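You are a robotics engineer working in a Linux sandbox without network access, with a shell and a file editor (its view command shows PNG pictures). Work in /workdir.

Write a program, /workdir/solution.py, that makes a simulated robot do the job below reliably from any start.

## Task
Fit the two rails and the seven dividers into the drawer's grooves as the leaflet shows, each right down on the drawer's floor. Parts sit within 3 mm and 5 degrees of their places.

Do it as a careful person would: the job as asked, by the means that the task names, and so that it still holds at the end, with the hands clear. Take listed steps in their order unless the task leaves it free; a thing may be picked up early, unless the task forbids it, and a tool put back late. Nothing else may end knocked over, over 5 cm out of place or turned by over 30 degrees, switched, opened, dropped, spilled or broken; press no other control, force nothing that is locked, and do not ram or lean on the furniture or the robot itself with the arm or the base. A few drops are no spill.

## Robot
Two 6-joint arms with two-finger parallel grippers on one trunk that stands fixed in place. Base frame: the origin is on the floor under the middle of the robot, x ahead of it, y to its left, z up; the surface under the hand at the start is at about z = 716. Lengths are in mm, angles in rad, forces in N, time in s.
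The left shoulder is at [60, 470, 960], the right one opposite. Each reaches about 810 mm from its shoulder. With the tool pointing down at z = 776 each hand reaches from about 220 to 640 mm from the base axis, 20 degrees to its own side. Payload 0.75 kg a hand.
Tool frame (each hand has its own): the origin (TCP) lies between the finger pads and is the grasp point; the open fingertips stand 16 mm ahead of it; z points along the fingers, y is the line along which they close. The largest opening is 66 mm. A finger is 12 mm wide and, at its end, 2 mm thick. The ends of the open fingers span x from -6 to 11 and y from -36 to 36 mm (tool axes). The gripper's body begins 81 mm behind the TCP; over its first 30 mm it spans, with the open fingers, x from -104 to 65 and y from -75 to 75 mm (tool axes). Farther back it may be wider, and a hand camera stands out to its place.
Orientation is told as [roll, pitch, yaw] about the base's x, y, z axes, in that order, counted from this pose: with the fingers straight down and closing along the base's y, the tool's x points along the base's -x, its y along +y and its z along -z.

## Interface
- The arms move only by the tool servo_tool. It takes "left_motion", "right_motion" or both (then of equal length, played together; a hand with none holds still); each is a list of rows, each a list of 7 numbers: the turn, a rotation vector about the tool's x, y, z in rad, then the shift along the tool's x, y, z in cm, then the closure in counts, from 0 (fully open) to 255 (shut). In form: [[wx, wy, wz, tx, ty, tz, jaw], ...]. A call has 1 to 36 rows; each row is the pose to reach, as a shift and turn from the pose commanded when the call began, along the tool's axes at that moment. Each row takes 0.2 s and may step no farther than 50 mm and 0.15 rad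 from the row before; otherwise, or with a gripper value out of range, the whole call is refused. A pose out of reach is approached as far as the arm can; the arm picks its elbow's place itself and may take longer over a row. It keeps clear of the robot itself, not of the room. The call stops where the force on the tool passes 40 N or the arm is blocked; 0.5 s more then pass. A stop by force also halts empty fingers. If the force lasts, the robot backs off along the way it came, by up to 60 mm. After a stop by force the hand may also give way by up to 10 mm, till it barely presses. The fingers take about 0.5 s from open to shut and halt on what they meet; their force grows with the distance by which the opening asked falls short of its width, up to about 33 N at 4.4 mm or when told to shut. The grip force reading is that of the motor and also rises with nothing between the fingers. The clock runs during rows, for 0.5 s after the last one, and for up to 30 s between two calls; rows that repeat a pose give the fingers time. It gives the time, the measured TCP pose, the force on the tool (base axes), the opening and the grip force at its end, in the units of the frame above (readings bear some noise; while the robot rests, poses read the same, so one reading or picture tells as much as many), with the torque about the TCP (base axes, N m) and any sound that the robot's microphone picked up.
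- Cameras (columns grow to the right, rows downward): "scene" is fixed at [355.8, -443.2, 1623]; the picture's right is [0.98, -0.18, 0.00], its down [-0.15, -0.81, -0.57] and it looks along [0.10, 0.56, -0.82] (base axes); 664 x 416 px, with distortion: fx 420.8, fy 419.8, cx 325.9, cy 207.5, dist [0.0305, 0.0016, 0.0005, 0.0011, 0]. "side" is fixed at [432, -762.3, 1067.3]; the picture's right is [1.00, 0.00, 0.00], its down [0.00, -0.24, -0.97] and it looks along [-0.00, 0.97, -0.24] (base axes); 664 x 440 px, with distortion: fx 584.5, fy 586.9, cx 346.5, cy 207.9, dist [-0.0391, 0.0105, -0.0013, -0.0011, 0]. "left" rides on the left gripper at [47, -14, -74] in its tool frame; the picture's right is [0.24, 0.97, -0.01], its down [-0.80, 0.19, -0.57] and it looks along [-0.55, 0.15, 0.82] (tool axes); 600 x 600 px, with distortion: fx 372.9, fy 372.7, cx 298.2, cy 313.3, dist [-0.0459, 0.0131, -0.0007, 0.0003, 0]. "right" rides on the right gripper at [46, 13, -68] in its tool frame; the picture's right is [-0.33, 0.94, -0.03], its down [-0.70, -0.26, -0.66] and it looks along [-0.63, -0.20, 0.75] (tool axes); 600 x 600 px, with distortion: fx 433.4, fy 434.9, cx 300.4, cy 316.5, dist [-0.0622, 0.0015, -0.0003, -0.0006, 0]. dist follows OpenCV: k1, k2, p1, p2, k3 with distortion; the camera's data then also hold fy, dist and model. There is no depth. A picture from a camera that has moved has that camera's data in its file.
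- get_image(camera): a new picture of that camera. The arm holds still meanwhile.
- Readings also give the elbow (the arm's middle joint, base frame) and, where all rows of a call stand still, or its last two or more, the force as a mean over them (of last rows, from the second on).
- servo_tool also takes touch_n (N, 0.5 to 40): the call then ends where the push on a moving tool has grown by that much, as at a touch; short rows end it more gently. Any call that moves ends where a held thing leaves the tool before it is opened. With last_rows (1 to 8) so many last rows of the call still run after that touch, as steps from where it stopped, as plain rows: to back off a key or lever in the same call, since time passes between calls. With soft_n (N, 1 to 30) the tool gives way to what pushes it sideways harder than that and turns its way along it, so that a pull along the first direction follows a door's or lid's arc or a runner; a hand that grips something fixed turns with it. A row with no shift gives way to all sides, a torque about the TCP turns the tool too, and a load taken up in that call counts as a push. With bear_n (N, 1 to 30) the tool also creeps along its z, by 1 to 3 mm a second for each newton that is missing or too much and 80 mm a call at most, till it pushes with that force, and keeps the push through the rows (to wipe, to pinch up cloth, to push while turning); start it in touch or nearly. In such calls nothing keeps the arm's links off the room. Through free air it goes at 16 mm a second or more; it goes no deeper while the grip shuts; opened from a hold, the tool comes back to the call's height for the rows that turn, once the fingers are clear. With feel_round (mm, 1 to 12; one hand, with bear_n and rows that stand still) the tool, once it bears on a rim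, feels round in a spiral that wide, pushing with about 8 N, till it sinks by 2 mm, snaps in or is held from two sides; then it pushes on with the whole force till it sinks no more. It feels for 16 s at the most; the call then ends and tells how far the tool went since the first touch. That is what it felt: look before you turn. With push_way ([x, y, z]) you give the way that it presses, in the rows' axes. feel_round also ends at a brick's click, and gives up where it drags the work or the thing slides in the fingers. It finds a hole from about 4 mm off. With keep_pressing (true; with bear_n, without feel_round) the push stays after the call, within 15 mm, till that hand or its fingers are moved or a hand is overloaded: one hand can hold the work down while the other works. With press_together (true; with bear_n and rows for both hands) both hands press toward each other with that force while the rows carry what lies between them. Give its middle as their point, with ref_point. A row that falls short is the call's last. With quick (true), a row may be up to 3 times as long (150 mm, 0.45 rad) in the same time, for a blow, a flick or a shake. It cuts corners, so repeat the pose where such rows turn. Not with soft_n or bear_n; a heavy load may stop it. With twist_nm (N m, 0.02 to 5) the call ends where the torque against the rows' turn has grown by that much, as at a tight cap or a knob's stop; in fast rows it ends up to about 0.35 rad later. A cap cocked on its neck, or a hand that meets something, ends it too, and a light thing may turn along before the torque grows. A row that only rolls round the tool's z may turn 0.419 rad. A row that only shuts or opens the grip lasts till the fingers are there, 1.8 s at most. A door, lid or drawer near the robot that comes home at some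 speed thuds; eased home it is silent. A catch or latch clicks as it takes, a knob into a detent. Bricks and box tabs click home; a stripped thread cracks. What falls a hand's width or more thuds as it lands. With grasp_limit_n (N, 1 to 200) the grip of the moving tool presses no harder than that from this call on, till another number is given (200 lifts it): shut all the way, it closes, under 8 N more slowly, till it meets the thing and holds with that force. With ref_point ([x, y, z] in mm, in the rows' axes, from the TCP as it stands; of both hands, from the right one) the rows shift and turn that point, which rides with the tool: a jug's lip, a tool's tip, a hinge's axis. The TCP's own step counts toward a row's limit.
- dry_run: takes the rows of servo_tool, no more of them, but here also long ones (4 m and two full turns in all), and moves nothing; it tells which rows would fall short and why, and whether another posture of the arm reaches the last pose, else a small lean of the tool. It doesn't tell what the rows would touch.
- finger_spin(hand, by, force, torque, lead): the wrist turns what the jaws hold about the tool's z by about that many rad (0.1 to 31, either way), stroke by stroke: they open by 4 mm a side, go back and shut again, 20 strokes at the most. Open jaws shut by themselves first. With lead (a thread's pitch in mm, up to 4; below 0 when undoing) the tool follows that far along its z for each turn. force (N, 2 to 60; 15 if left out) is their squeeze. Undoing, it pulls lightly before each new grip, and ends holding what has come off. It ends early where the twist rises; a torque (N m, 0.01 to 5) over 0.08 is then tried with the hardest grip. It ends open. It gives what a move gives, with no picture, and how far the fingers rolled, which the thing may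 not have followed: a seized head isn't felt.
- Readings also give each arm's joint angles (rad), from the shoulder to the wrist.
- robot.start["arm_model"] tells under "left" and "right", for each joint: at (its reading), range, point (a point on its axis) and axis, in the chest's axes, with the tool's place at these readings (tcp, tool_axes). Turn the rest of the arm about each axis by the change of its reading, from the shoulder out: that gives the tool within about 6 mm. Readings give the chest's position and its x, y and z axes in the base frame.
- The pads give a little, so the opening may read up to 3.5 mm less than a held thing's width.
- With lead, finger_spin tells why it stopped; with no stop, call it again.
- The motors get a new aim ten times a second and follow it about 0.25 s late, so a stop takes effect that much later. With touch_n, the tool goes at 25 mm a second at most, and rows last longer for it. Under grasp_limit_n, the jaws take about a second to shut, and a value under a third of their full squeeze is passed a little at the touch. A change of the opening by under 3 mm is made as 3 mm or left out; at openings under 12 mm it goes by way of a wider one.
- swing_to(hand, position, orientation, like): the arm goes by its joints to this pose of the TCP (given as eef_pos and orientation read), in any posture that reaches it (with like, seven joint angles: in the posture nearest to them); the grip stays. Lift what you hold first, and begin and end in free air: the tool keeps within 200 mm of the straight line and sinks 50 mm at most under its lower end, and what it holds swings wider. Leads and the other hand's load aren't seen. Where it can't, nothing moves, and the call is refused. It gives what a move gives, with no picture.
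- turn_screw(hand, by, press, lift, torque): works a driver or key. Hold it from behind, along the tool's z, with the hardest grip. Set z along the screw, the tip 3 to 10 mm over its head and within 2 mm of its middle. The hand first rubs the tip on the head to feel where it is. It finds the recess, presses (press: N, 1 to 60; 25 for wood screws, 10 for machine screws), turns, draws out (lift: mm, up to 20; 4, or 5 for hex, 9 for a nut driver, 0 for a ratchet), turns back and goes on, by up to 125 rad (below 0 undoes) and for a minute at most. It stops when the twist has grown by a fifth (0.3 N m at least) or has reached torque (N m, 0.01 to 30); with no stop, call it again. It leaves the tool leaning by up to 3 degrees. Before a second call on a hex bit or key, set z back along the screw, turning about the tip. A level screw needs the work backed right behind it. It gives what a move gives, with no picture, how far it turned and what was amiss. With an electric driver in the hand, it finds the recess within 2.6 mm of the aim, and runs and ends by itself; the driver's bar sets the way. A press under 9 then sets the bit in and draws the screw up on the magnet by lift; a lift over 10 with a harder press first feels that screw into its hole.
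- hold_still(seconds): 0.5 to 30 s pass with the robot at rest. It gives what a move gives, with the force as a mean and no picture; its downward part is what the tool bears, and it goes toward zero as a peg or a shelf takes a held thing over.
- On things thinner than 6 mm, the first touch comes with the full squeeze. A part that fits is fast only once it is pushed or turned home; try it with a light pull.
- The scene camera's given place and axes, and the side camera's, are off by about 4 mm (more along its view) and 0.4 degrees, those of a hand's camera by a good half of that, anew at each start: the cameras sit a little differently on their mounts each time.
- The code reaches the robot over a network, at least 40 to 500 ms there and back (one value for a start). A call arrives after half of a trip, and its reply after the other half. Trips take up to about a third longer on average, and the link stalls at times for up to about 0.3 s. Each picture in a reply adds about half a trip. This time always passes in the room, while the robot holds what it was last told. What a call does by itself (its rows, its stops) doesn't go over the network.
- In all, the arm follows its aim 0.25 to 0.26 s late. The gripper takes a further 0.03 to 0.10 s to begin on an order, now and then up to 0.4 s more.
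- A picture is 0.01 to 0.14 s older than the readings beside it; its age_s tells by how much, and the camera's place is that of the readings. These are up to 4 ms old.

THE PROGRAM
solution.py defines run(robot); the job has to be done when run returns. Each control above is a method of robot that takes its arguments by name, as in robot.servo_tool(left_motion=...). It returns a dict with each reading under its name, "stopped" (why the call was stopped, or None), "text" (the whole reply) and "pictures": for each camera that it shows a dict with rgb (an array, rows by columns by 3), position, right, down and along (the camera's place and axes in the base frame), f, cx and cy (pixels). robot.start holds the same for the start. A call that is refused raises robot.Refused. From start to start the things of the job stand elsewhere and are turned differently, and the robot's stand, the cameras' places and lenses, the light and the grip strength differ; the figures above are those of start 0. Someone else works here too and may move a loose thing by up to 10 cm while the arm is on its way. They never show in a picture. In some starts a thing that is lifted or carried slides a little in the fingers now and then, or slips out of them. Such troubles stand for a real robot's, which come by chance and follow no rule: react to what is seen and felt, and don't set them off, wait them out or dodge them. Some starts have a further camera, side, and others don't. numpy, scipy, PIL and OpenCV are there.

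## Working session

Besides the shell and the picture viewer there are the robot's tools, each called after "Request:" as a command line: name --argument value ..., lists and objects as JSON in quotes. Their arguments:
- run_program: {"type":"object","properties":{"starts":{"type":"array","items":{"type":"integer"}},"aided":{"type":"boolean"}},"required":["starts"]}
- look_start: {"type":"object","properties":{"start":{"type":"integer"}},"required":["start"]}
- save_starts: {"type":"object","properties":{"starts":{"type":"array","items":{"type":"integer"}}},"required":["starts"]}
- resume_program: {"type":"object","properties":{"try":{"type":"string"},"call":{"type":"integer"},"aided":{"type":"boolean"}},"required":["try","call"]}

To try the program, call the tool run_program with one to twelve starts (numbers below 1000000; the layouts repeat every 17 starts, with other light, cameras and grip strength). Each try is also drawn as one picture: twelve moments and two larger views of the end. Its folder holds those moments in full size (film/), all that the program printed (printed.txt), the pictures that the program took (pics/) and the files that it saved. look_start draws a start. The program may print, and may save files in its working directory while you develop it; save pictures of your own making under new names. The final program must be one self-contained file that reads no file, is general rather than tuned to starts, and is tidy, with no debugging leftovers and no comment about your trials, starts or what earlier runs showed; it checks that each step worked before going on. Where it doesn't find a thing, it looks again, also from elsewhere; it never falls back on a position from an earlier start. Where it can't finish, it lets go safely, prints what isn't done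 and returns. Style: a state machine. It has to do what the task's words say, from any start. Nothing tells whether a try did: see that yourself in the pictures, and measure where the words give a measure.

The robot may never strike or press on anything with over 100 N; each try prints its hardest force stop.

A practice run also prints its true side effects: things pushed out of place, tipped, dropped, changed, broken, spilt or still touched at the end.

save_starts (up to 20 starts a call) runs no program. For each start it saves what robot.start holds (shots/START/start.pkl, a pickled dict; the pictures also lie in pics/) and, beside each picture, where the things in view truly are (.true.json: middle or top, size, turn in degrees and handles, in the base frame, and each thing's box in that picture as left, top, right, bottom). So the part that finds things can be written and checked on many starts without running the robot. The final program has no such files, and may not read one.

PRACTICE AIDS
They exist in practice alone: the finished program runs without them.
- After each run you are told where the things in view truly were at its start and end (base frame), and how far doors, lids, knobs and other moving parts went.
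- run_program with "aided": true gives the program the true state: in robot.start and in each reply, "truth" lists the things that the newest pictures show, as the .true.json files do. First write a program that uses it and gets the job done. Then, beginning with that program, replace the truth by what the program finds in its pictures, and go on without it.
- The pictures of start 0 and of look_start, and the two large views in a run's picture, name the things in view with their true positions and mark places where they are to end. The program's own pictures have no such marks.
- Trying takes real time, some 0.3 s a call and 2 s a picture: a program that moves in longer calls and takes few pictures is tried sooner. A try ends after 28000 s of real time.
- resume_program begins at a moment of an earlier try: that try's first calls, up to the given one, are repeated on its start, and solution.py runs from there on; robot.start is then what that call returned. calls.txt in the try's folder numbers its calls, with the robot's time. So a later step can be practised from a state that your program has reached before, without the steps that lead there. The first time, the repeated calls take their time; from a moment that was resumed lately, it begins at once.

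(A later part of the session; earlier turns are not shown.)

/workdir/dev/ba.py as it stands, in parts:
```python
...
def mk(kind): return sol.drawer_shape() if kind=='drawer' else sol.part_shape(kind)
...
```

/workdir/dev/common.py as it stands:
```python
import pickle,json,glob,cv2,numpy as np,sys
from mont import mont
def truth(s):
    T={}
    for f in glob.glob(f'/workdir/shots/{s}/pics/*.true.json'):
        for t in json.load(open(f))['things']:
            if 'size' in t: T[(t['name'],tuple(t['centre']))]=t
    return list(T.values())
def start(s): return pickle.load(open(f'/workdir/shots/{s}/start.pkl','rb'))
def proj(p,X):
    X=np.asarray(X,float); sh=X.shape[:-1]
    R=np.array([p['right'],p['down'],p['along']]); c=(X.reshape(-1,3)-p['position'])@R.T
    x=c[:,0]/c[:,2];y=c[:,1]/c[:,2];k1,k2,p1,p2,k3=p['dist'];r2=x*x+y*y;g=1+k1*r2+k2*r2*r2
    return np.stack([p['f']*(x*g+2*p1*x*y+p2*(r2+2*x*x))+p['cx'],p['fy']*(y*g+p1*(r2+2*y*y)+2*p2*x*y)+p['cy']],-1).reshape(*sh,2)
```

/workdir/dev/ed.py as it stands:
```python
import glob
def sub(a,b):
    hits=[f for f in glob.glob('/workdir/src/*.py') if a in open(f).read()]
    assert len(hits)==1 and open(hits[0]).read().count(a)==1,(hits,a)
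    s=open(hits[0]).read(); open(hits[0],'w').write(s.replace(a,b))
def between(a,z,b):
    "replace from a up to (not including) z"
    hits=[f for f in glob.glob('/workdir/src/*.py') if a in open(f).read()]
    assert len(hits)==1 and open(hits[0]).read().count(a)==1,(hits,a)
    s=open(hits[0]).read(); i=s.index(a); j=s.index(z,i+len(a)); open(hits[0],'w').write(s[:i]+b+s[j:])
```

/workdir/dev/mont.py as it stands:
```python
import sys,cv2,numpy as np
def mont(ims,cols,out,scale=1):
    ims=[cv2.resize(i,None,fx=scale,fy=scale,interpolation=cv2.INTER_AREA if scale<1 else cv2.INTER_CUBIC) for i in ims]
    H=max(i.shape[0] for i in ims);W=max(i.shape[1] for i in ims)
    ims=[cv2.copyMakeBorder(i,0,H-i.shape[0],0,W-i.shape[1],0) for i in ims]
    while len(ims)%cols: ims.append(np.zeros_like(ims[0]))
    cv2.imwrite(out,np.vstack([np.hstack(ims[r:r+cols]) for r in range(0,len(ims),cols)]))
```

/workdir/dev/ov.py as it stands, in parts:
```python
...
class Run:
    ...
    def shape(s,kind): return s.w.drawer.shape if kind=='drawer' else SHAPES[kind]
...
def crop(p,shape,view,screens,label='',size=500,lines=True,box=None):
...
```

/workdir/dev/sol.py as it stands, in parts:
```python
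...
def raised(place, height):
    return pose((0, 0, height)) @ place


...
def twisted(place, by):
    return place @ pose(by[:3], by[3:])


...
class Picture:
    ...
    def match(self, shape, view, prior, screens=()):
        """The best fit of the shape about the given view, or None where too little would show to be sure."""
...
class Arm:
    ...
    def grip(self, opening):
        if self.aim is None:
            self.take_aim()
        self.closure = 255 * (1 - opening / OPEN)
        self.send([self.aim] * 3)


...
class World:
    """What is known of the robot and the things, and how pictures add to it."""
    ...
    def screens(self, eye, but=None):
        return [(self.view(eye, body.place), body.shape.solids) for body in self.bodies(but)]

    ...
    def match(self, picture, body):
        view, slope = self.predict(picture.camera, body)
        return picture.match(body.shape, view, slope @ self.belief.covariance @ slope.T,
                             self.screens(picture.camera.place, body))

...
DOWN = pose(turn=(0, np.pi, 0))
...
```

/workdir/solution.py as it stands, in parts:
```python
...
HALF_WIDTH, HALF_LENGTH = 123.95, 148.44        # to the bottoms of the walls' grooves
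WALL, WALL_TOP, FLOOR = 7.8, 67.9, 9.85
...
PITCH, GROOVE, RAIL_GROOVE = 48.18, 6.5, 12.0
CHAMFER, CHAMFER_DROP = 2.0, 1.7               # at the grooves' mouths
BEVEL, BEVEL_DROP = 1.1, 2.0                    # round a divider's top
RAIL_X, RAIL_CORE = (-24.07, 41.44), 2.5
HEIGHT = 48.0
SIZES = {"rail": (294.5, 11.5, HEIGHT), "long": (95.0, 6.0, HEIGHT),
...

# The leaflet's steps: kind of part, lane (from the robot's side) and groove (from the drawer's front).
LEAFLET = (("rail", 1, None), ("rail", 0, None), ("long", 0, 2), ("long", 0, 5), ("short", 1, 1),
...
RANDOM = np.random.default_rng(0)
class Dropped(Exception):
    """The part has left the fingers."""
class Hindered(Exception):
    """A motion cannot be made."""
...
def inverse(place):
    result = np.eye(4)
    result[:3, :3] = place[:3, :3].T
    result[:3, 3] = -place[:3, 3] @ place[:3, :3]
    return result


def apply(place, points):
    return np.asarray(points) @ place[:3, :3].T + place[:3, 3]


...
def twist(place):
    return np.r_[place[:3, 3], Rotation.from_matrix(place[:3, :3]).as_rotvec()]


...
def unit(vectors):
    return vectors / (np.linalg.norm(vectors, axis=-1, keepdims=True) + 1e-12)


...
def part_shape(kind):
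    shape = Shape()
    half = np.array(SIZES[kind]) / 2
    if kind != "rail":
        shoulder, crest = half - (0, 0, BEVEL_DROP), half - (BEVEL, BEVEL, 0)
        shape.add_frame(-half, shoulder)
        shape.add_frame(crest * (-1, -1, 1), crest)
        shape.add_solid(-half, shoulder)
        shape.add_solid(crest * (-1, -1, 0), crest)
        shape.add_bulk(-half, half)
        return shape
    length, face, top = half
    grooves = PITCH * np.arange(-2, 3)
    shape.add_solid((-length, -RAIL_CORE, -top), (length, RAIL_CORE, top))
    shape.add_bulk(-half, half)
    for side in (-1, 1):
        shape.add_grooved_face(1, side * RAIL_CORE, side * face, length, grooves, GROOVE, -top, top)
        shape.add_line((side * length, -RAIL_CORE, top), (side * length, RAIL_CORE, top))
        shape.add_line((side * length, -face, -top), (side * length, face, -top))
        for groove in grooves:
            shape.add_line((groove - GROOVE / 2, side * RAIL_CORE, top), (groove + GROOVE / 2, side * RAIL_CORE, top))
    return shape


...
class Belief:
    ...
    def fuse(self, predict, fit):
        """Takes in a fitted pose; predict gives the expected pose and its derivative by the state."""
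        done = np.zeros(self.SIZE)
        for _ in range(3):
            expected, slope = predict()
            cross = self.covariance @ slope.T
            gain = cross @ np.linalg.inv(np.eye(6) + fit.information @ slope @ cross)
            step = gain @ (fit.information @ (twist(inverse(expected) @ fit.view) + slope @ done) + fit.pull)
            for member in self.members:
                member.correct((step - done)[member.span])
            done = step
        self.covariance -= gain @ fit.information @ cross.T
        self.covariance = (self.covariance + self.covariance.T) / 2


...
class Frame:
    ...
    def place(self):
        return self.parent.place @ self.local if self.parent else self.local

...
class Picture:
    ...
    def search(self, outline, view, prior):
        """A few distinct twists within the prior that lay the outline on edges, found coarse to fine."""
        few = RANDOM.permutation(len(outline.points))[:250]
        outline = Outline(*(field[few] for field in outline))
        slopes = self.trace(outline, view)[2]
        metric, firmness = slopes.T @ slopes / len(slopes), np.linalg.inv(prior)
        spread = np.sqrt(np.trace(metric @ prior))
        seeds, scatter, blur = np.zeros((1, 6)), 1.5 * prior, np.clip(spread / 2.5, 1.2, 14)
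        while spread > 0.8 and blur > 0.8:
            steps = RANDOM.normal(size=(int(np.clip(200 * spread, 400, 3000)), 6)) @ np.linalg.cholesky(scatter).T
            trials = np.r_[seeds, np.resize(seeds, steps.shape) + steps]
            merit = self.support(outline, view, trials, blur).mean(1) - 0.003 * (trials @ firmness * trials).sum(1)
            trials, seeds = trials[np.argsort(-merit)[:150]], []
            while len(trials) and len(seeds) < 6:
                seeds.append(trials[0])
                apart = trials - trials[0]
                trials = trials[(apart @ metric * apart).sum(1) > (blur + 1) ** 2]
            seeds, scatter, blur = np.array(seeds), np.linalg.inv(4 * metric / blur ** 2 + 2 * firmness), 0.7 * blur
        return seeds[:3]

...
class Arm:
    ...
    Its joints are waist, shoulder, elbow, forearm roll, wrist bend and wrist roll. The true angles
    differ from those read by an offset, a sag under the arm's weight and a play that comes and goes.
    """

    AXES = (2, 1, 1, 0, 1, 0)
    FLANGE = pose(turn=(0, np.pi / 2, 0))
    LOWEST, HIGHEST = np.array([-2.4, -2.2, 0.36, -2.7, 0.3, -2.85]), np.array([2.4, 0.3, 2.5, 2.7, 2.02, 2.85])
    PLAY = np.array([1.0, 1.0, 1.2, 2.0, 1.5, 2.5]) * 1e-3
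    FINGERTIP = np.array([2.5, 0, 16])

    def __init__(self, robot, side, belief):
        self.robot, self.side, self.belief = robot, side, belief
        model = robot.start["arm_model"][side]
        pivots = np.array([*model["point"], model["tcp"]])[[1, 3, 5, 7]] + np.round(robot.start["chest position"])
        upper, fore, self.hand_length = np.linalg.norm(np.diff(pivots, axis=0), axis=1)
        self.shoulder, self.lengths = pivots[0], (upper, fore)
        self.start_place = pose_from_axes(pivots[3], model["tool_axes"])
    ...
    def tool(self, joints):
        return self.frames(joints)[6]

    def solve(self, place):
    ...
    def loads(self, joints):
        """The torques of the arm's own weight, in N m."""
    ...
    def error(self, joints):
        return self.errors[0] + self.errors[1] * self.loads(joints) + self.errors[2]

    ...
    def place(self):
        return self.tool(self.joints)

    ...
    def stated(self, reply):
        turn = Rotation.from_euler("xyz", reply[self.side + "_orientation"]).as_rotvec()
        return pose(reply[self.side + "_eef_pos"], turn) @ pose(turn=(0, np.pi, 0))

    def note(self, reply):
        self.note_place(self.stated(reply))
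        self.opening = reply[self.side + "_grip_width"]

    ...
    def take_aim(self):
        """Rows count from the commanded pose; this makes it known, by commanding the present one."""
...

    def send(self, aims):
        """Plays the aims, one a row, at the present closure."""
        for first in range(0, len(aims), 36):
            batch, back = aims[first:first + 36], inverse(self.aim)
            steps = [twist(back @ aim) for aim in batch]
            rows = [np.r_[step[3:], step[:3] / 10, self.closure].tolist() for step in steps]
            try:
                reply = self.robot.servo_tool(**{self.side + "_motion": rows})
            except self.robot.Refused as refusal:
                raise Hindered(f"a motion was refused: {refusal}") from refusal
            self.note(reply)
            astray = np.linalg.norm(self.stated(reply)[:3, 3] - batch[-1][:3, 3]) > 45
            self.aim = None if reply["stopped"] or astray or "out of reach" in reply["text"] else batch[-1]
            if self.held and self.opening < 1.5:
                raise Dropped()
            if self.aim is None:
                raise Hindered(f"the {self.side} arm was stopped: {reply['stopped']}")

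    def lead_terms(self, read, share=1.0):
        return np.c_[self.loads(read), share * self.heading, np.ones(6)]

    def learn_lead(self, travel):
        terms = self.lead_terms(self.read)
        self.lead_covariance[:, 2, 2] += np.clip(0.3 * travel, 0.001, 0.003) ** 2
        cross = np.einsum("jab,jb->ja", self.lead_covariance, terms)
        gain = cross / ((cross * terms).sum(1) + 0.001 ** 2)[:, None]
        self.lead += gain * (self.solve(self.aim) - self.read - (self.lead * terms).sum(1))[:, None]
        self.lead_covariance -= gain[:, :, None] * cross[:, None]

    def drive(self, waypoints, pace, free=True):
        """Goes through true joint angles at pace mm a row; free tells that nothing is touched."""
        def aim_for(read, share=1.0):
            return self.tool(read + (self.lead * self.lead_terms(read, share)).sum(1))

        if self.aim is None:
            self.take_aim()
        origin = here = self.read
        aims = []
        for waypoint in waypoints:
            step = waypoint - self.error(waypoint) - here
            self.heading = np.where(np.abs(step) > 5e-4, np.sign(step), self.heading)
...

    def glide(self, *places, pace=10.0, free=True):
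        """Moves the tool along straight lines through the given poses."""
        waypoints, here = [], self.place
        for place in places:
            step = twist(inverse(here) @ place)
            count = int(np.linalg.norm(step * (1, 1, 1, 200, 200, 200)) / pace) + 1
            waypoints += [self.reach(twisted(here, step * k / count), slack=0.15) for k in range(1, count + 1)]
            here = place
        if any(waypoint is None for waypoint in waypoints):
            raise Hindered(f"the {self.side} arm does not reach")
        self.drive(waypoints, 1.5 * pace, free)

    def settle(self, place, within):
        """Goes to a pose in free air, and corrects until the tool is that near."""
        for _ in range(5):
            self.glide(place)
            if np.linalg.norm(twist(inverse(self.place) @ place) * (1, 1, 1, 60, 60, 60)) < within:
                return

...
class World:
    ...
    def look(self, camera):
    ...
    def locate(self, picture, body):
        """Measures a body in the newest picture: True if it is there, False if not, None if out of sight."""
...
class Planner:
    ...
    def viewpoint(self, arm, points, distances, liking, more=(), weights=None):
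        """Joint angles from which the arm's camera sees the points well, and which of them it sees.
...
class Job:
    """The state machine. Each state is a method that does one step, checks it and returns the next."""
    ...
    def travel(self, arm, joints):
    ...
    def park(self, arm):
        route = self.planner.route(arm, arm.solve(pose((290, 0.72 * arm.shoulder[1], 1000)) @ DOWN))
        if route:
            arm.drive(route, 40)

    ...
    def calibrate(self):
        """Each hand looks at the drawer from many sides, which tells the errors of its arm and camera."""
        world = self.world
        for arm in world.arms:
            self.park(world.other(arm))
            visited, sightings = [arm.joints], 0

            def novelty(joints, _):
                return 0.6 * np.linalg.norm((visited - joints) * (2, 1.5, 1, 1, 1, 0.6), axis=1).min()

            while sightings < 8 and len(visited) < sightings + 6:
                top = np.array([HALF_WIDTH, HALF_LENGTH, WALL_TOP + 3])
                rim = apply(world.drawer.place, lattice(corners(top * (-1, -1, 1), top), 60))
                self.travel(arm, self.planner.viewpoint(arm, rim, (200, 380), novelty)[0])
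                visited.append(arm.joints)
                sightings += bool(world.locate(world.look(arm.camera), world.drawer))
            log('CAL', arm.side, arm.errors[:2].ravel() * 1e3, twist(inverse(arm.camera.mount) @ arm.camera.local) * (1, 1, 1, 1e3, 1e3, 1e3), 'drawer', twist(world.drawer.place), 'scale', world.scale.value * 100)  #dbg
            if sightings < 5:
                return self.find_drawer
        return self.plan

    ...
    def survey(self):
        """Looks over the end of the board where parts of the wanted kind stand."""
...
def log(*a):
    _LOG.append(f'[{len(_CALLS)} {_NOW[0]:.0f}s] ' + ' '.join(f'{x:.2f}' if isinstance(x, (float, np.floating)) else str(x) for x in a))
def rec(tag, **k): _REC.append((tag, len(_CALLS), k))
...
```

View /workdir/view/a.png

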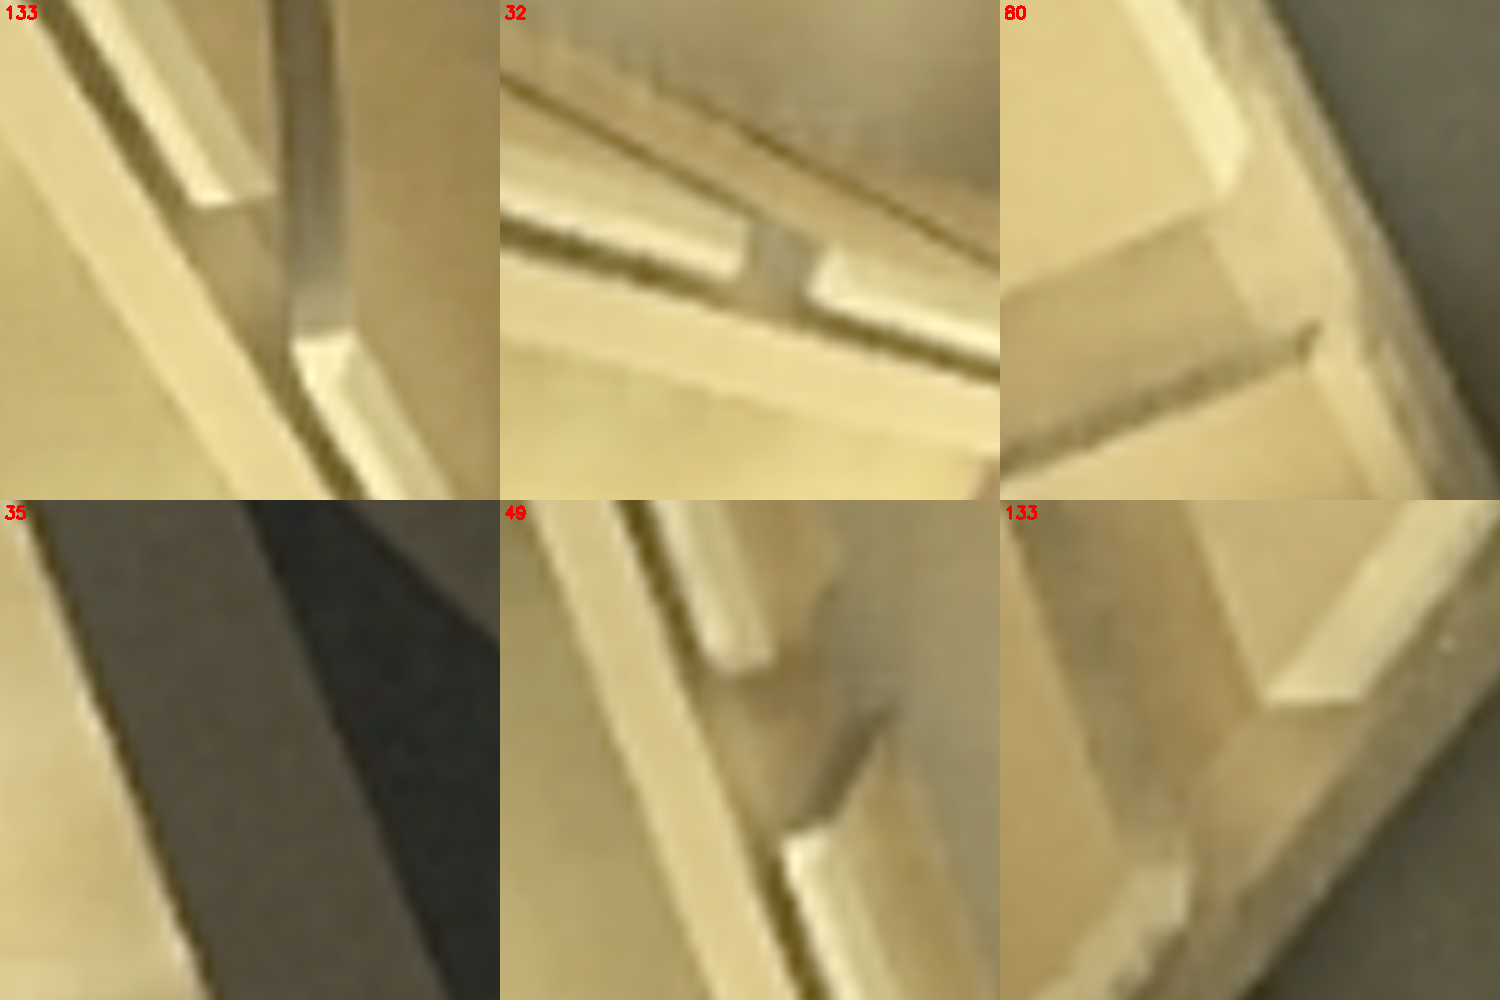

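```bash
cd /workdir && ./py - <<'E'
from ed import *
sub('BEVEL, BEVEL_DROP = 1.1, 2.0                    # round','BEVEL = 1.2                                     # round')
sub('half - (0, 0, BEVEL_DROP)','half - (0, 0, BEVEL)')
between('HEIGHT = 48.0','# The leaflet','''HEIGHT = 48.18
SIZES = {"rail": (295.2, 11.55, HEIGHT), "long": (95.5, 6.05, HEIGHT),
         "short": (58.9, 6.05, HEIGHT), "medium": (78.2, 6.05, HEIGHT)}

''')
sub('''            trials = np.r_[seeds, np.resize(seeds, steps.shape) + steps]
''','''            slides = np.eye(6)[RANDOM.integers(3, size=240)] * RANDOM.normal(size=(240, 1)) * np.sqrt(2 * np.diag(prior))
            steps = np.r_[np.zeros_like(seeds), slides, steps]
            trials = np.resize(seeds, steps.shape) + steps
''')
between('    def send(self, aims):','    def glide(','''    def send(self, aims):
        """Plays the aims, one a row, at the present closure."""
        while aims:
            steps = np.array([twist(inverse(self.aim) @ aim) for aim in aims[:36]])
            steps = steps[:1 + np.argmax([*np.linalg.norm(np.diff(steps[:, 3:], axis=0), axis=1) > 0.148, True])]
            rows = [np.r_[step[3:], step[:3] / 10, self.closure].tolist() for step in steps]
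            last, aims = aims[len(rows) - 1], aims[len(rows):]
            try:
                reply = self.robot.servo_tool(**{self.side + "_motion": rows})
            except self.robot.Refused as refusal:
                raise Hindered(f"a motion was refused: {refusal}") from refusal
            self.note(reply)
            astray = np.linalg.norm(self.stated(reply)[:3, 3] - last[:3, 3]) > 50
            self.aim = None if reply["stopped"] or astray or "out of reach" in reply["text"] else last
            if self.held and self.opening < 1.5:
                raise Dropped()
            if self.aim is None:
                raise Hindered(f"the {self.side} arm was stopped: {reply['stopped']}")

    def play(self, knots, pace):
        """Moves the aim through these joint angles at up to pace mm a row, easing in and out."""
        path = np.concatenate([np.linspace(a, b, int(np.abs(b - a).max() / 0.03) + 2) for a, b in zip(knots, knots[1:])])
        tools = [self.tool(joints) for joints in path]
        moves = np.array([twist(inverse(a) @ b) for a, b in zip(tools, tools[1:])])
        lengths = np.max([np.linalg.norm(moves[:, :3], axis=1), 330 * np.linalg.norm(moves[:, 3:], axis=1),
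                          250 * np.abs(np.diff(path, axis=0)).max(1)], axis=0)
        marks, gone, aims = np.r_[0, np.cumsum(lengths + 1e-9)], 0.0, []
        while gone < marks[-1]:
            gone += min(pace, 12 + gone, max(0.7, (marks[-1] - gone) / 2))
            aims.append(self.tool([np.interp(gone, marks, angles) for angles in path.T]))
        self.send(aims)

    def lead_terms(self, read):
        return np.c_[self.loads(read), self.heading, np.ones(6)]

    def learn_lead(self, travel):
        """Updates the lead of the joints that have just slid freely."""
        self.heading = np.where(self.heading, self.heading, np.sign(travel) * (np.abs(travel) > 0.002))
        terms = self.lead_terms(self.read)
        self.lead_covariance[:, 2, 2] += np.clip(0.01 * np.abs(travel).max(), 0.0005, 0.002) ** 2
        cross = np.einsum("jab,jb->ja", self.lead_covariance, terms) * np.abs(self.heading)[:, None]
        gain = cross / ((cross * terms).sum(1) + self.SCATTER ** 2)[:, None]
        self.lead += gain * (self.solve(self.aim) - self.read - (self.lead * terms).sum(1))[:, None]
        self.lead_covariance -= gain[:, :, None] * cross[:, None]

    def drive(self, waypoints, pace, free=True):
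        """Goes through true joint angles; free tells that nothing is touched on the way."""
        if self.aim is None:
            self.take_aim()
        origin = here = self.read
        knots, self.heading = [self.solve(self.aim)], np.zeros(6)
        for waypoint in waypoints:
            step = waypoint - self.error(waypoint) - here
            step *= (np.abs(step) > self.LEAST_STEP) | (step * self.heading > 0)
            self.heading = np.where(step, np.sign(step), self.heading)
            knots += [read + (self.lead * self.lead_terms(read)).sum(1) for read in (here, here + step)]
            here = here + step
        self.play(knots, pace)
        rec('drive', side=self.side, origin=origin, goal=here, aim=self.solve(self.aim), read=self.read, heading=self.heading, lead=self.lead.copy(), free=free, err=self.tool(self.read)[:3, 3] - self.tool(here)[:3, 3])  #dbg
        if free:
            self.learn_lead(self.read - origin)

''')
sub('''    FINGERTIP = np''','''    SCATTER = np.array([1.2, 2.0, 3.0, 2.5, 3.0, 2.5]) * 1e-3
    LEAST_STEP = np.array([0.6, 0.6, 0.8, 1.5, 1.5, 2.5]) * 1e-3
    FINGERTIP = np''')
sub('''        for _ in range(5):
            self.glide(place)''','''        for _ in range(3):
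            self.glide(place)''')
between('            def novelty(joints, _):','                top = np.array([HALF_WIDTH','''            def novelty(joints, _):
                unlike = np.linalg.norm(np.minimum(np.abs(visited - joints) * (2, 1.5, 1, 1, 1, 0.6), 0.8), axis=1).min()
                return unlike - 0.25 * np.abs(joints - visited[-1]).max() ** 2

            while sightings < 7 and len(visited) < sightings + 6:
''')
E
cat > dev/closeup.py <<'E'

def _closeups(self):
    world = self.world
    def shoot(arm, body, p, n, k):
        P = apply(body.place, np.array(p) * world.scale.value + np.array(n) * 8 + RANDOM.normal(size=(8, 3)) * (2, 2, 0) + (0, 0, 3)); N = unit(body.place[:3, :3] @ k)
        try:
            self.travel(arm, self.planner.viewpoint(arm, P, (105, 170), lambda j, e: unit(e[:3, 3] - P[0]) @ N - np.linalg.norm(e[:3, 3] - P[0]) / 200)[0])
            pic = world.look(arm.camera); world.locate(pic, world.drawer)
            if body is not world.drawer: world.locate(pic, body)
            log('CLOSE', p)
        except Hindered as e: log(e)
    L, R = world.arms; D = world.drawer
    for k in ((0, 1, .6), (-.7, 1, .6), (.7, 1, .6), (0, .2, 1)): shoot(R, D, (RAIL_X[0], -HALF_LENGTH, WALL_TOP), (0, 1, 0), k)
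    for k in ((-1, 0, .6), (-1, -.7, .6), (-1, .7, .6), (-.3, 0, 1)): shoot(R, D, (HALF_WIDTH, -PITCH, WALL_TOP), (-1, 0, 0), k)
    for k in ((1, 0, 1), (0, 0, 1)): shoot(R, D, (-HALF_WIDTH, -PITCH, WALL_TOP), (1, 0, 0), k)
    for k in ((0, -1, .6), (-.7, -1, .6)): shoot(R, D, (RAIL_X[0], HALF_LENGTH, WALL_TOP), (0, -1, 0), k)
    self.park(R)
    for k in ((0, 1, .4), (-.7, 1, .4)): shoot(L, D, (RAIL_X[0], -HALF_LENGTH, WALL_TOP), (0, 1, 0), k)
    self.slot = world.slots[0]; self.survey()
    rail = max(world.parts[:2], key=lambda p: p.local[1, 3]); s = np.sign(rail.local[1, 1]); t = np.sign(rail.local[0, 0])
    for k in ((0, s, .5), (-t, s, .7), (0, 0, 1), (0, -s, .8)): shoot(L, rail, (0, 0, 24), (0, 0, 0), k)
    for k in ((0, s, .5), (t, s, .7), (t, 0, .7), (0, -s, .8)): shoot(L, rail, (t * 135, 0, 24), (0, 0, 0), k)
    return None
Job.plan = _closeups
E
./build; cat dev/closeup.py >> solution.py
```

```text
  File "solution.py", line 753
    steps = steps[:1 + np.argmax([*np.linalg.norm(np.diff(steps[:, 3:], axis=0), axis=1) > 0.148, True])]
                                                                                         ^
SyntaxError: invalid syntax
```

Request:
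run_program --starts '[9,0]' --aided true

```text
start 9: the program crashed; ended at 0 s after 0 calls; force stops 0; side effects: none; picture: runs/008_start9/film.png
truly, at the start (base frame, mm): grooved rail middle [351.0, 292.0, 754.0], turned -176.0 degrees; grooved rail middle [341.0, 369.0, 754.0], turned 169.0 degrees; long divider middle [305.0, -195.0, 754.0], turned 94.0 degrees; long divider middle [308.0, -246.0, 754.0], turned 94.0 degrees; short divider middle [448.0, -186.0, 754.0], turned 94.0 degrees; short divider middle [452.0, -236.0, 754.0], turned 94.0 degrees; short divider middle [447.0, -266.0, 754.0], turned 111.0 degrees; medium divider middle [311.0, -297.0, 754.0], turned 94.0 degrees; medium divider middle [315.0, -348.0, 754.0], turned 94.0 degrees; cutlery drawer middle [367.0, 59.0, 777.0], turned -86.0 degrees; drawer job board middle [368.0, 37.0, 730.0], turned -86.0 degrees; drawer leaflet middle [640.0, 81.0, 920.0], turned -86.0 degrees; drawer leaflet riser middle [642.0, 81.0, 752.0], turned -86.0 degrees
truly, at the end (base frame, mm): grooved rail middle [351.0, 292.0, 754.0], turned -176.0 degrees; grooved rail middle [341.0, 369.0, 754.0], turned 169.0 degrees; long divider middle [305.0, -195.0, 754.0], turned 94.0 degrees; long divider middle [308.0, -246.0, 754.0], turned 94.0 degrees; short divider middle [448.0, -186.0, 754.0], turned 94.0 degrees; short divider middle [452.0, -236.0, 754.0], turned 94.0 degrees; short divider middle [447.0, -266.0, 754.0], turned 111.0 degrees; medium divider middle [311.0, -297.0, 754.0], turned 94.0 degrees; medium divider middle [315.0, -348.0, 754.0], turned 94.0 degrees; cutlery drawer middle [367.0, 59.0, 777.0], turned -86.0 degrees; drawer job board middle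 [368.0, 37.0, 730.0], turned -86.0 degrees; drawer leaflet middle [640.0, 81.0, 920.0], turned -86.0 degrees; drawer leaflet riser middle [642.0, 81.0, 752.0], turned -86.0 degrees
Traceback (most recent call last):
  File "solution.py", line 753
    steps = steps[:1 + np.argmax([*np.linalg.norm(np.diff(steps[:, 3:], axis=0), axis=1) > 0.148, True])]
                                                                                         ^
SyntaxError: invalid syntax

start 0: the program crashed; ended at 0 s after 0 calls; force stops 0; side effects: none; picture: runs/008_start0/film.png
truly, at the start (base frame, mm): grooved rail middle [419.0, 415.0, 754.0], turned -167.0 degrees; grooved rail middle [403.0, 485.0, 754.0], turned -167.0 degrees; long divider middle [452.0, -91.0, 754.0], turned 103.0 degrees; long divider middle [453.0, -127.0, 754.0], turned 113.0 degrees; short divider middle [598.0, -57.0, 754.0], turned 103.0 degrees; short divider middle [610.0, -109.0, 754.0], turned 103.0 degrees; short divider middle [627.0, -183.0, 754.0], turned 110.0 degrees; medium divider middle [476.0, -194.0, 754.0], turned 103.0 degrees; medium divider middle [479.0, -224.0, 754.0], turned 112.0 degrees; cutlery drawer middle [474.0, 179.0, 778.0], turned -77.0 degrees; drawer job board middle [479.0, 157.0, 729.0], turned -77.0 degrees
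truly, at the end (base frame, mm): grooved rail middle [419.0, 415.0, 754.0], turned -167.0 degrees; grooved rail middle [403.0, 485.0, 754.0], turned -167.0 degrees; long divider middle [452.0, -91.0, 754.0], turned 103.0 degrees; long divider middle [453.0, -127.0, 754.0], turned 113.0 degrees; short divider middle [598.0, -57.0, 754.0], turned 103.0 degrees; short divider middle [610.0, -109.0, 754.0], turned 103.0 degrees; short divider middle [627.0, -183.0, 754.0], turned 110.0 degrees; medium divider middle [476.0, -194.0, 754.0], turned 103.0 degrees; medium divider middle [479.0, -224.0, 754.0], turned 112.0 degrees; cutlery drawer middle [474.0, 179.0, 778.0], turned -77.0 degrees; drawer job board middle [479.0, 157.0, 729.0], turned -77.0 degrees
Traceback (most recent call last):
  File "solution.py", line 753
    steps = steps[:1 + np.argmax([*np.linalg.norm(np.diff(steps[:, 3:], axis=0), axis=1) > 0.148, True])]
                                                                                         ^
SyntaxError: invalid syntax
```

```bash
cd /workdir && ./py - <<'E'
from ed import *
sub('''            steps = steps[:1 + np.argmax([*np.linalg.norm(np.diff(steps[:, 3:], axis=0), axis=1) > 0.148, True])]
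            rows = [np.r_[step[3:], step[:3] / 10, self.closure].tolist() for step in steps]
            last, aims = aims[len(rows) - 1], aims[len(rows):]
''','''            count = 1 + np.argmax(np.r_[np.linalg.norm(np.diff(steps[:, 3:], axis=0), axis=1), 1] > 0.148)
            rows = [np.r_[step[3:], step[:3] / 10, self.closure].tolist() for step in steps[:count]]
            last, aims = aims[count - 1], aims[count:]
''')
E
./build; cat dev/closeup.py >> solution.py
./py - <<'E'
from common import *
import sol,time
from sol import *
class R:
    Refused=KeyError
    def __init__(s): s.start=start(0)
    def servo_tool(s,left_motion):
        m=np.array(left_motion); d=np.diff(np.r_[np.zeros((1,7)),m],axis=0); print(len(m),np.linalg.norm(d[:,3:6],axis=1)*10,np.linalg.norm(d[:,:3],axis=1).max())
        T=twisted(a.aim,np.r_[m[-1,3:6]*10,m[-1,:3]]); e=Rotation.from_matrix((T@DOWN)[:3,:3]).as_euler('xyz')
        return dict(left_eef_pos=T[:3,3],left_orientation=e,left_grip_width=60,stopped=None,text='')
w=World(R()); a=w.arms[0]; a.aim=a.place
a.drive([a.joints+(0.5,0,.3,1,0,-3.3),a.joints],44); a.glide(raised(a.place,-1)); a.glide(raised(a.place,-40),pace=3); a.glide(a.place); a.grip(10)
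E
```

```text
1504 solution.py
25 [ 5.94  7.59 13.89 13.87 13.84 13.81 13.78 13.75 13.71 13.67 13.63 13.59 13.55 13.5  13.45 13.39 13.34 13.28 13.21 13.15 13.08 13.   12.92 12.84 12.75] 0.14680775245333721
36 [12.66 12.56 12.45 12.34 12.23  8.73 12.32 12.43 12.54 12.64 12.74 12.83 12.91 13.   13.07 13.15 13.21 13.28 13.34 13.4  13.45 13.5  13.55 13.6  13.64 13.68 13.72 13.76 13.79 13.83 13.86 13.88 13.91
 10.34  5.18  2.59] 0.14136310160922583
5 [1.3  0.65 0.32 0.22 0.1 ] 0.01237526789563554
5 [2.9  1.45 0.7  0.7  0.02] 0.008076238333442525
13 [2.76 4.5  4.5  4.5  4.5  4.5  4.5  4.5  3.73 1.87 0.93 0.7  0.23] 0.007865551531291527
4 [1.8 0.9 0.7 0.2] 0.004477088941958766
3 [0. 0. 0.] 0.0
```

Request:
run_program --starts '[9,0]' --aided true

```text
start 9: the program ran to its end; ended at 241 s after 90 calls; force stops 0; side effects: none; picture: runs/009_start9/film.png
truly, at the start (base frame, mm): grooved rail middle [351.0, 292.0, 754.0], turned -176.0 degrees; grooved rail middle [341.0, 369.0, 754.0], turned 169.0 degrees; long divider middle [305.0, -195.0, 754.0], turned 94.0 degrees; long divider middle [308.0, -246.0, 754.0], turned 94.0 degrees; short divider middle [448.0, -186.0, 754.0], turned 94.0 degrees; short divider middle [452.0, -236.0, 754.0], turned 94.0 degrees; short divider middle [447.0, -266.0, 754.0], turned 111.0 degrees; medium divider middle [311.0, -297.0, 754.0], turned 94.0 degrees; medium divider middle [315.0, -348.0, 754.0], turned 94.0 degrees; cutlery drawer middle [367.0, 59.0, 777.0], turned -86.0 degrees; drawer job board middle [368.0, 37.0, 730.0], turned -86.0 degrees; drawer leaflet middle [640.0, 81.0, 920.0], turned -86.0 degrees; drawer leaflet riser middle [642.0, 81.0, 752.0], turned -86.0 degrees
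truly, at the end (base frame, mm): grooved rail middle [351.0, 292.0, 754.0], turned -176.0 degrees; grooved rail middle [341.0, 369.0, 754.0], turned 169.0 degrees; long divider middle [305.0, -195.0, 754.0], turned 94.0 degrees; long divider middle [308.0, -246.0, 754.0], turned 94.0 degrees; short divider middle [448.0, -186.0, 754.0], turned 94.0 degrees; short divider middle [452.0, -236.0, 754.0], turned 94.0 degrees; short divider middle [447.0, -266.0, 754.0], turned 111.0 degrees; medium divider middle [311.0, -297.0, 754.0], turned 94.0 degrees; medium divider middle [315.0, -348.0, 754.0], turned 94.0 degrees; cutlery drawer middle [367.0, 59.0, 777.0], turned -86.0 degrees; drawer leaflet middle [640.0, 81.0, 920.0], turned -86.0 degrees; drawer leaflet riser middle [642.0, 81.0, 752.0], turned -86.0 degrees; drawer job board middle [368.0, 37.0, 730.0], turned -86.0 degrees

start 0: the program ran to its end; ended at 257 s after 93 calls; force stops 0; side effects: none; picture: runs/009_start0/film.png
truly, at the start (base frame, mm): grooved rail middle [419.0, 415.0, 754.0], turned -167.0 degrees; grooved rail middle [403.0, 485.0, 754.0], turned -167.0 degrees; long divider middle [452.0, -91.0, 754.0], turned 103.0 degrees; long divider middle [453.0, -127.0, 754.0], turned 113.0 degrees; short divider middle [598.0, -57.0, 754.0], turned 103.0 degrees; short divider middle [610.0, -109.0, 754.0], turned 103.0 degrees; short divider middle [627.0, -183.0, 754.0], turned 110.0 degrees; medium divider middle [476.0, -194.0, 754.0], turned 103.0 degrees; medium divider middle [479.0, -224.0, 754.0], turned 112.0 degrees; cutlery drawer middle [474.0, 179.0, 778.0], turned -77.0 degrees; drawer job board middle [479.0, 157.0, 729.0], turned -77.0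 degrees
truly, at the end (base frame, mm): grooved rail middle [419.0, 415.0, 754.0], turned -167.0 degrees; grooved rail middle [403.0, 485.0, 754.0], turned -167.0 degrees; long divider middle [452.0, -91.0, 754.0], turned 103.0 degrees; long divider middle [453.0, -127.0, 754.0], turned 113.0 degrees; short divider middle [598.0, -57.0, 754.0], turned 103.0 degrees; short divider middle [610.0, -109.0, 754.0], turned 103.0 degrees; short divider middle [627.0, -183.0, 754.0], turned 110.0 degrees; medium divider middle [476.0, -194.0, 754.0], turned 103.0 degrees; medium divider middle [479.0, -224.0, 754.0], turned 112.0 degrees; cutlery drawer middle [474.0, 179.0, 778.0], turned -77.0 degrees; drawer leaflet middle [743.0, 218.0, 918.0], turned -77.0 degrees; drawer leaflet riser middle [745.0, 219.0, 751.0], turned -77.0 degrees; work light middle [355.0, -561.0, 884.0], turned -31.0 degrees; drawer job board middle [479.0, 157.0, 729.0], turned -77.0 degrees
truly, parts that move: work light switch turns from -25 (shut) to 25 (open) degrees: 25 at the start, 25 to 25 on the way, 25 at the end; work light battery release button slides from 0 (shut) to 3 (open) mm: -0 at the start, -0 to -0 on the way, -0 at the end
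```

```bash
cd /workdir && grep -h 'CAL\|STATE\|Trace\|route\|clear' runs/009_*/log.txt | cut -c1-250; rm -f view/a.png; ./py - <<'E'
from ba import *
import re
ims=[]
for rn in('9_9','9_0'):
  r=Run(rn); im=[]
  for l in open(r.d+'/log.txt'):
    if 'CLOSE' in l:
        n=int(l[1:].split()[0]); P=np.array(eval(l.split('CLOSE')[1]),float); ks=[k for m,k in r.sees if m==n and k['kind']==('drawer' if P[2]>30 else 'rail')]
        if not ks: print('none',rn,n); continue
        k=ks[0]; d=np.linalg.norm(apply(k['view'],P)); print(n,round(d),round(k['sup'],2),end='; ')
        im.append(crop(r.pic(n,k),r.shape(k['kind']),k['view'],r.screens(k),f'{rn} {n}',size=300,lines=False,box=[*(P-(0,0,4)),16*r.cams[k['cam']].focal[0]/d]))
  print(); ims+=im
mont(ims[:24],6,'view/a.png',1)
E
```

```text
[0 0s] STATE find_drawer None
[3 0s] STATE calibrate None
[22 46s] CAL left [ 15.35   0.97  -0.72 -45.1    0.26 -32.88   0.    -0.33  -0.24   2.56  -2.22  -0.68] [-0.13  1.21 -0.79  2.54  1.86  2.12] drawer [479.58 154.86 729.2    0.    -0.     0.23] scale 99.60
[37 84s] CAL right [-7.72  0.42  1.53 17.56 -0.87 -6.19  0.   -0.07 -0.29 -2.43 -1.59  0.07] [ 0.66  2.77 -5.25 -2.55 -0.04 -0.3 ] drawer [479.28 156.04 730.22   0.    -0.     0.23] scale 99.54
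[37 84s] STATE _closeups None
[0 0s] STATE find_drawer None
[3 0s] STATE calibrate None
[22 44s] CAL left [-11.26   9.14  -0.72  -0.31  -3.52  -2.18   0.    -0.78   0.47  -0.26   1.71   0.26] [-1.96  1.18 -4.88  1.59 -4.99 -2.68] drawer [363.78  32.04 728.2   -0.     0.     0.05] scale 96.42
[37 83s] CAL right [-22.34 -11.69  -4.93  86.62 -31.08 -62.55   0.     1.17   0.48   2.43   3.58   1.83] [ 0.36 -4.85 -4.23 -0.44  3.5   3.21] drawer [372.02  40.09 728.78  -0.    -0.     0.07] scale 96.25
[37 83s] STATE _closeups None
39 136 0.71; 40 136 0.73; 42 125 0.88; 44 138 0.76; 46 131 0.62; 48 119 0.71; 50 117 0.62; 53 118 0.65; 55 122 0.75; 57 114 0.77; 59 121 0.72; 61 126 0.68; 64 121 0.61; 66 122 0.65; 78 110 0.52; 79 110 0.53; none 9_9 81
83 118 0.49; none 9_9 85
87 124 0.38; 88 124 0.37; 90 135 0.49; 
39 122 0.71; 41 117 0.56; 43 138 0.66; 45 134 0.66; 47 175 0.67; 49 164 0.62; 51 171 0.66; 53 173 0.64; 55 158 0.64; 57 130 0.64; 58 297 0.63; 59 297 0.63; 63 123 0.76; 66 114 0.7; 78 110 0.55; 80 128 0.63; 82 108 0.49; 84 130 0.64; 86 133 0.69; 88 133 0.48; 91 131 0.6; 93 119 0.7; 
```

View /workdir/view/a.png

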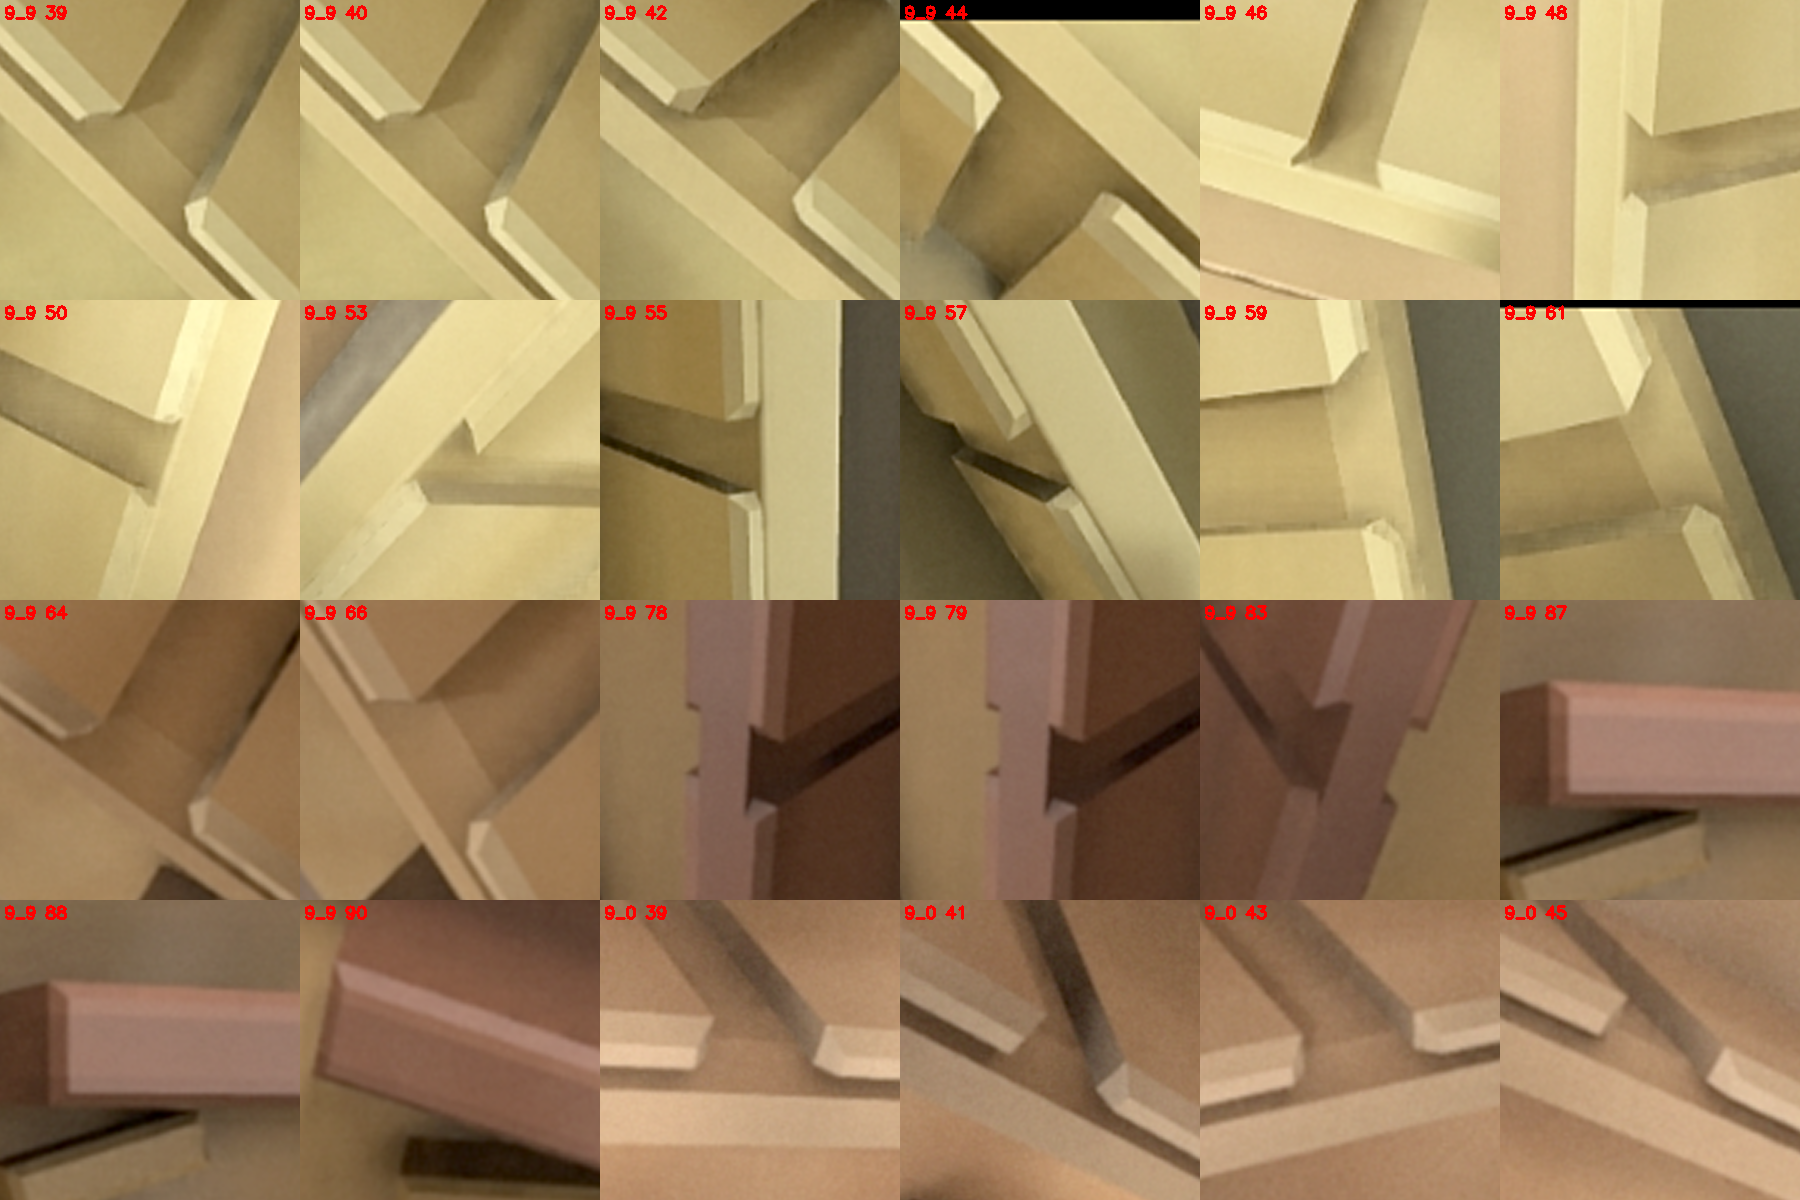

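```bash
cd /workdir && rm -f view/a.png; cat > dev/cu.py <<'E'
from ba import *
def cus(sel,rad=11,size=500,refit=False):
  ims=[]
  for rn,ns in sel:
    r=Run(rn)
    for l in open(r.d+'/log.txt'):
      if 'CLOSE' in l and int(l[1:].split()[0]) in ns:
        n=int(l[1:].split()[0]); P=np.array(eval(l.split('CLOSE')[1]),float); k=[k for m,k in r.sees if m==n and k['kind']==('drawer' if P[2]>30 else 'rail')][0]
        if abs(P[0])==135: P[0]*=1.06
        p=r.pic(n,k); v=k['view']
        if refit: v=p.match(mk(k['kind']),v,np.diag([1,1,1,.005,.005,.005])**2,r.screens(k)).view
        d=np.linalg.norm(apply(v,P)); print(n,unit(inverse(v)[:3,3]-P))
        ims.append(crop(p,mk(k['kind']),v,r.screens(k),f'{rn} {n}',size=size,box=[*(P-(0,0,3)),rad*r.cams[k['cam']].focal[0]/d]))
  mont(ims,3,'view/a.png',1)
if __name__=='__main__': cus([('9_9',(78,87,55)),('9_0',(43,84,93))],refit=len(sys.argv)>1)
E
./py dev/cu.py
```

```text
55 [ 0.41 -0.16  0.9 ]
78 [ 0.43 -0.52  0.74]
87 [-0.36 -0.03  0.93]
43 [-0.36  0.49  0.79]
84 [-0.04 -0.75  0.66]
93 [-0.38 -0.69  0.61]
```

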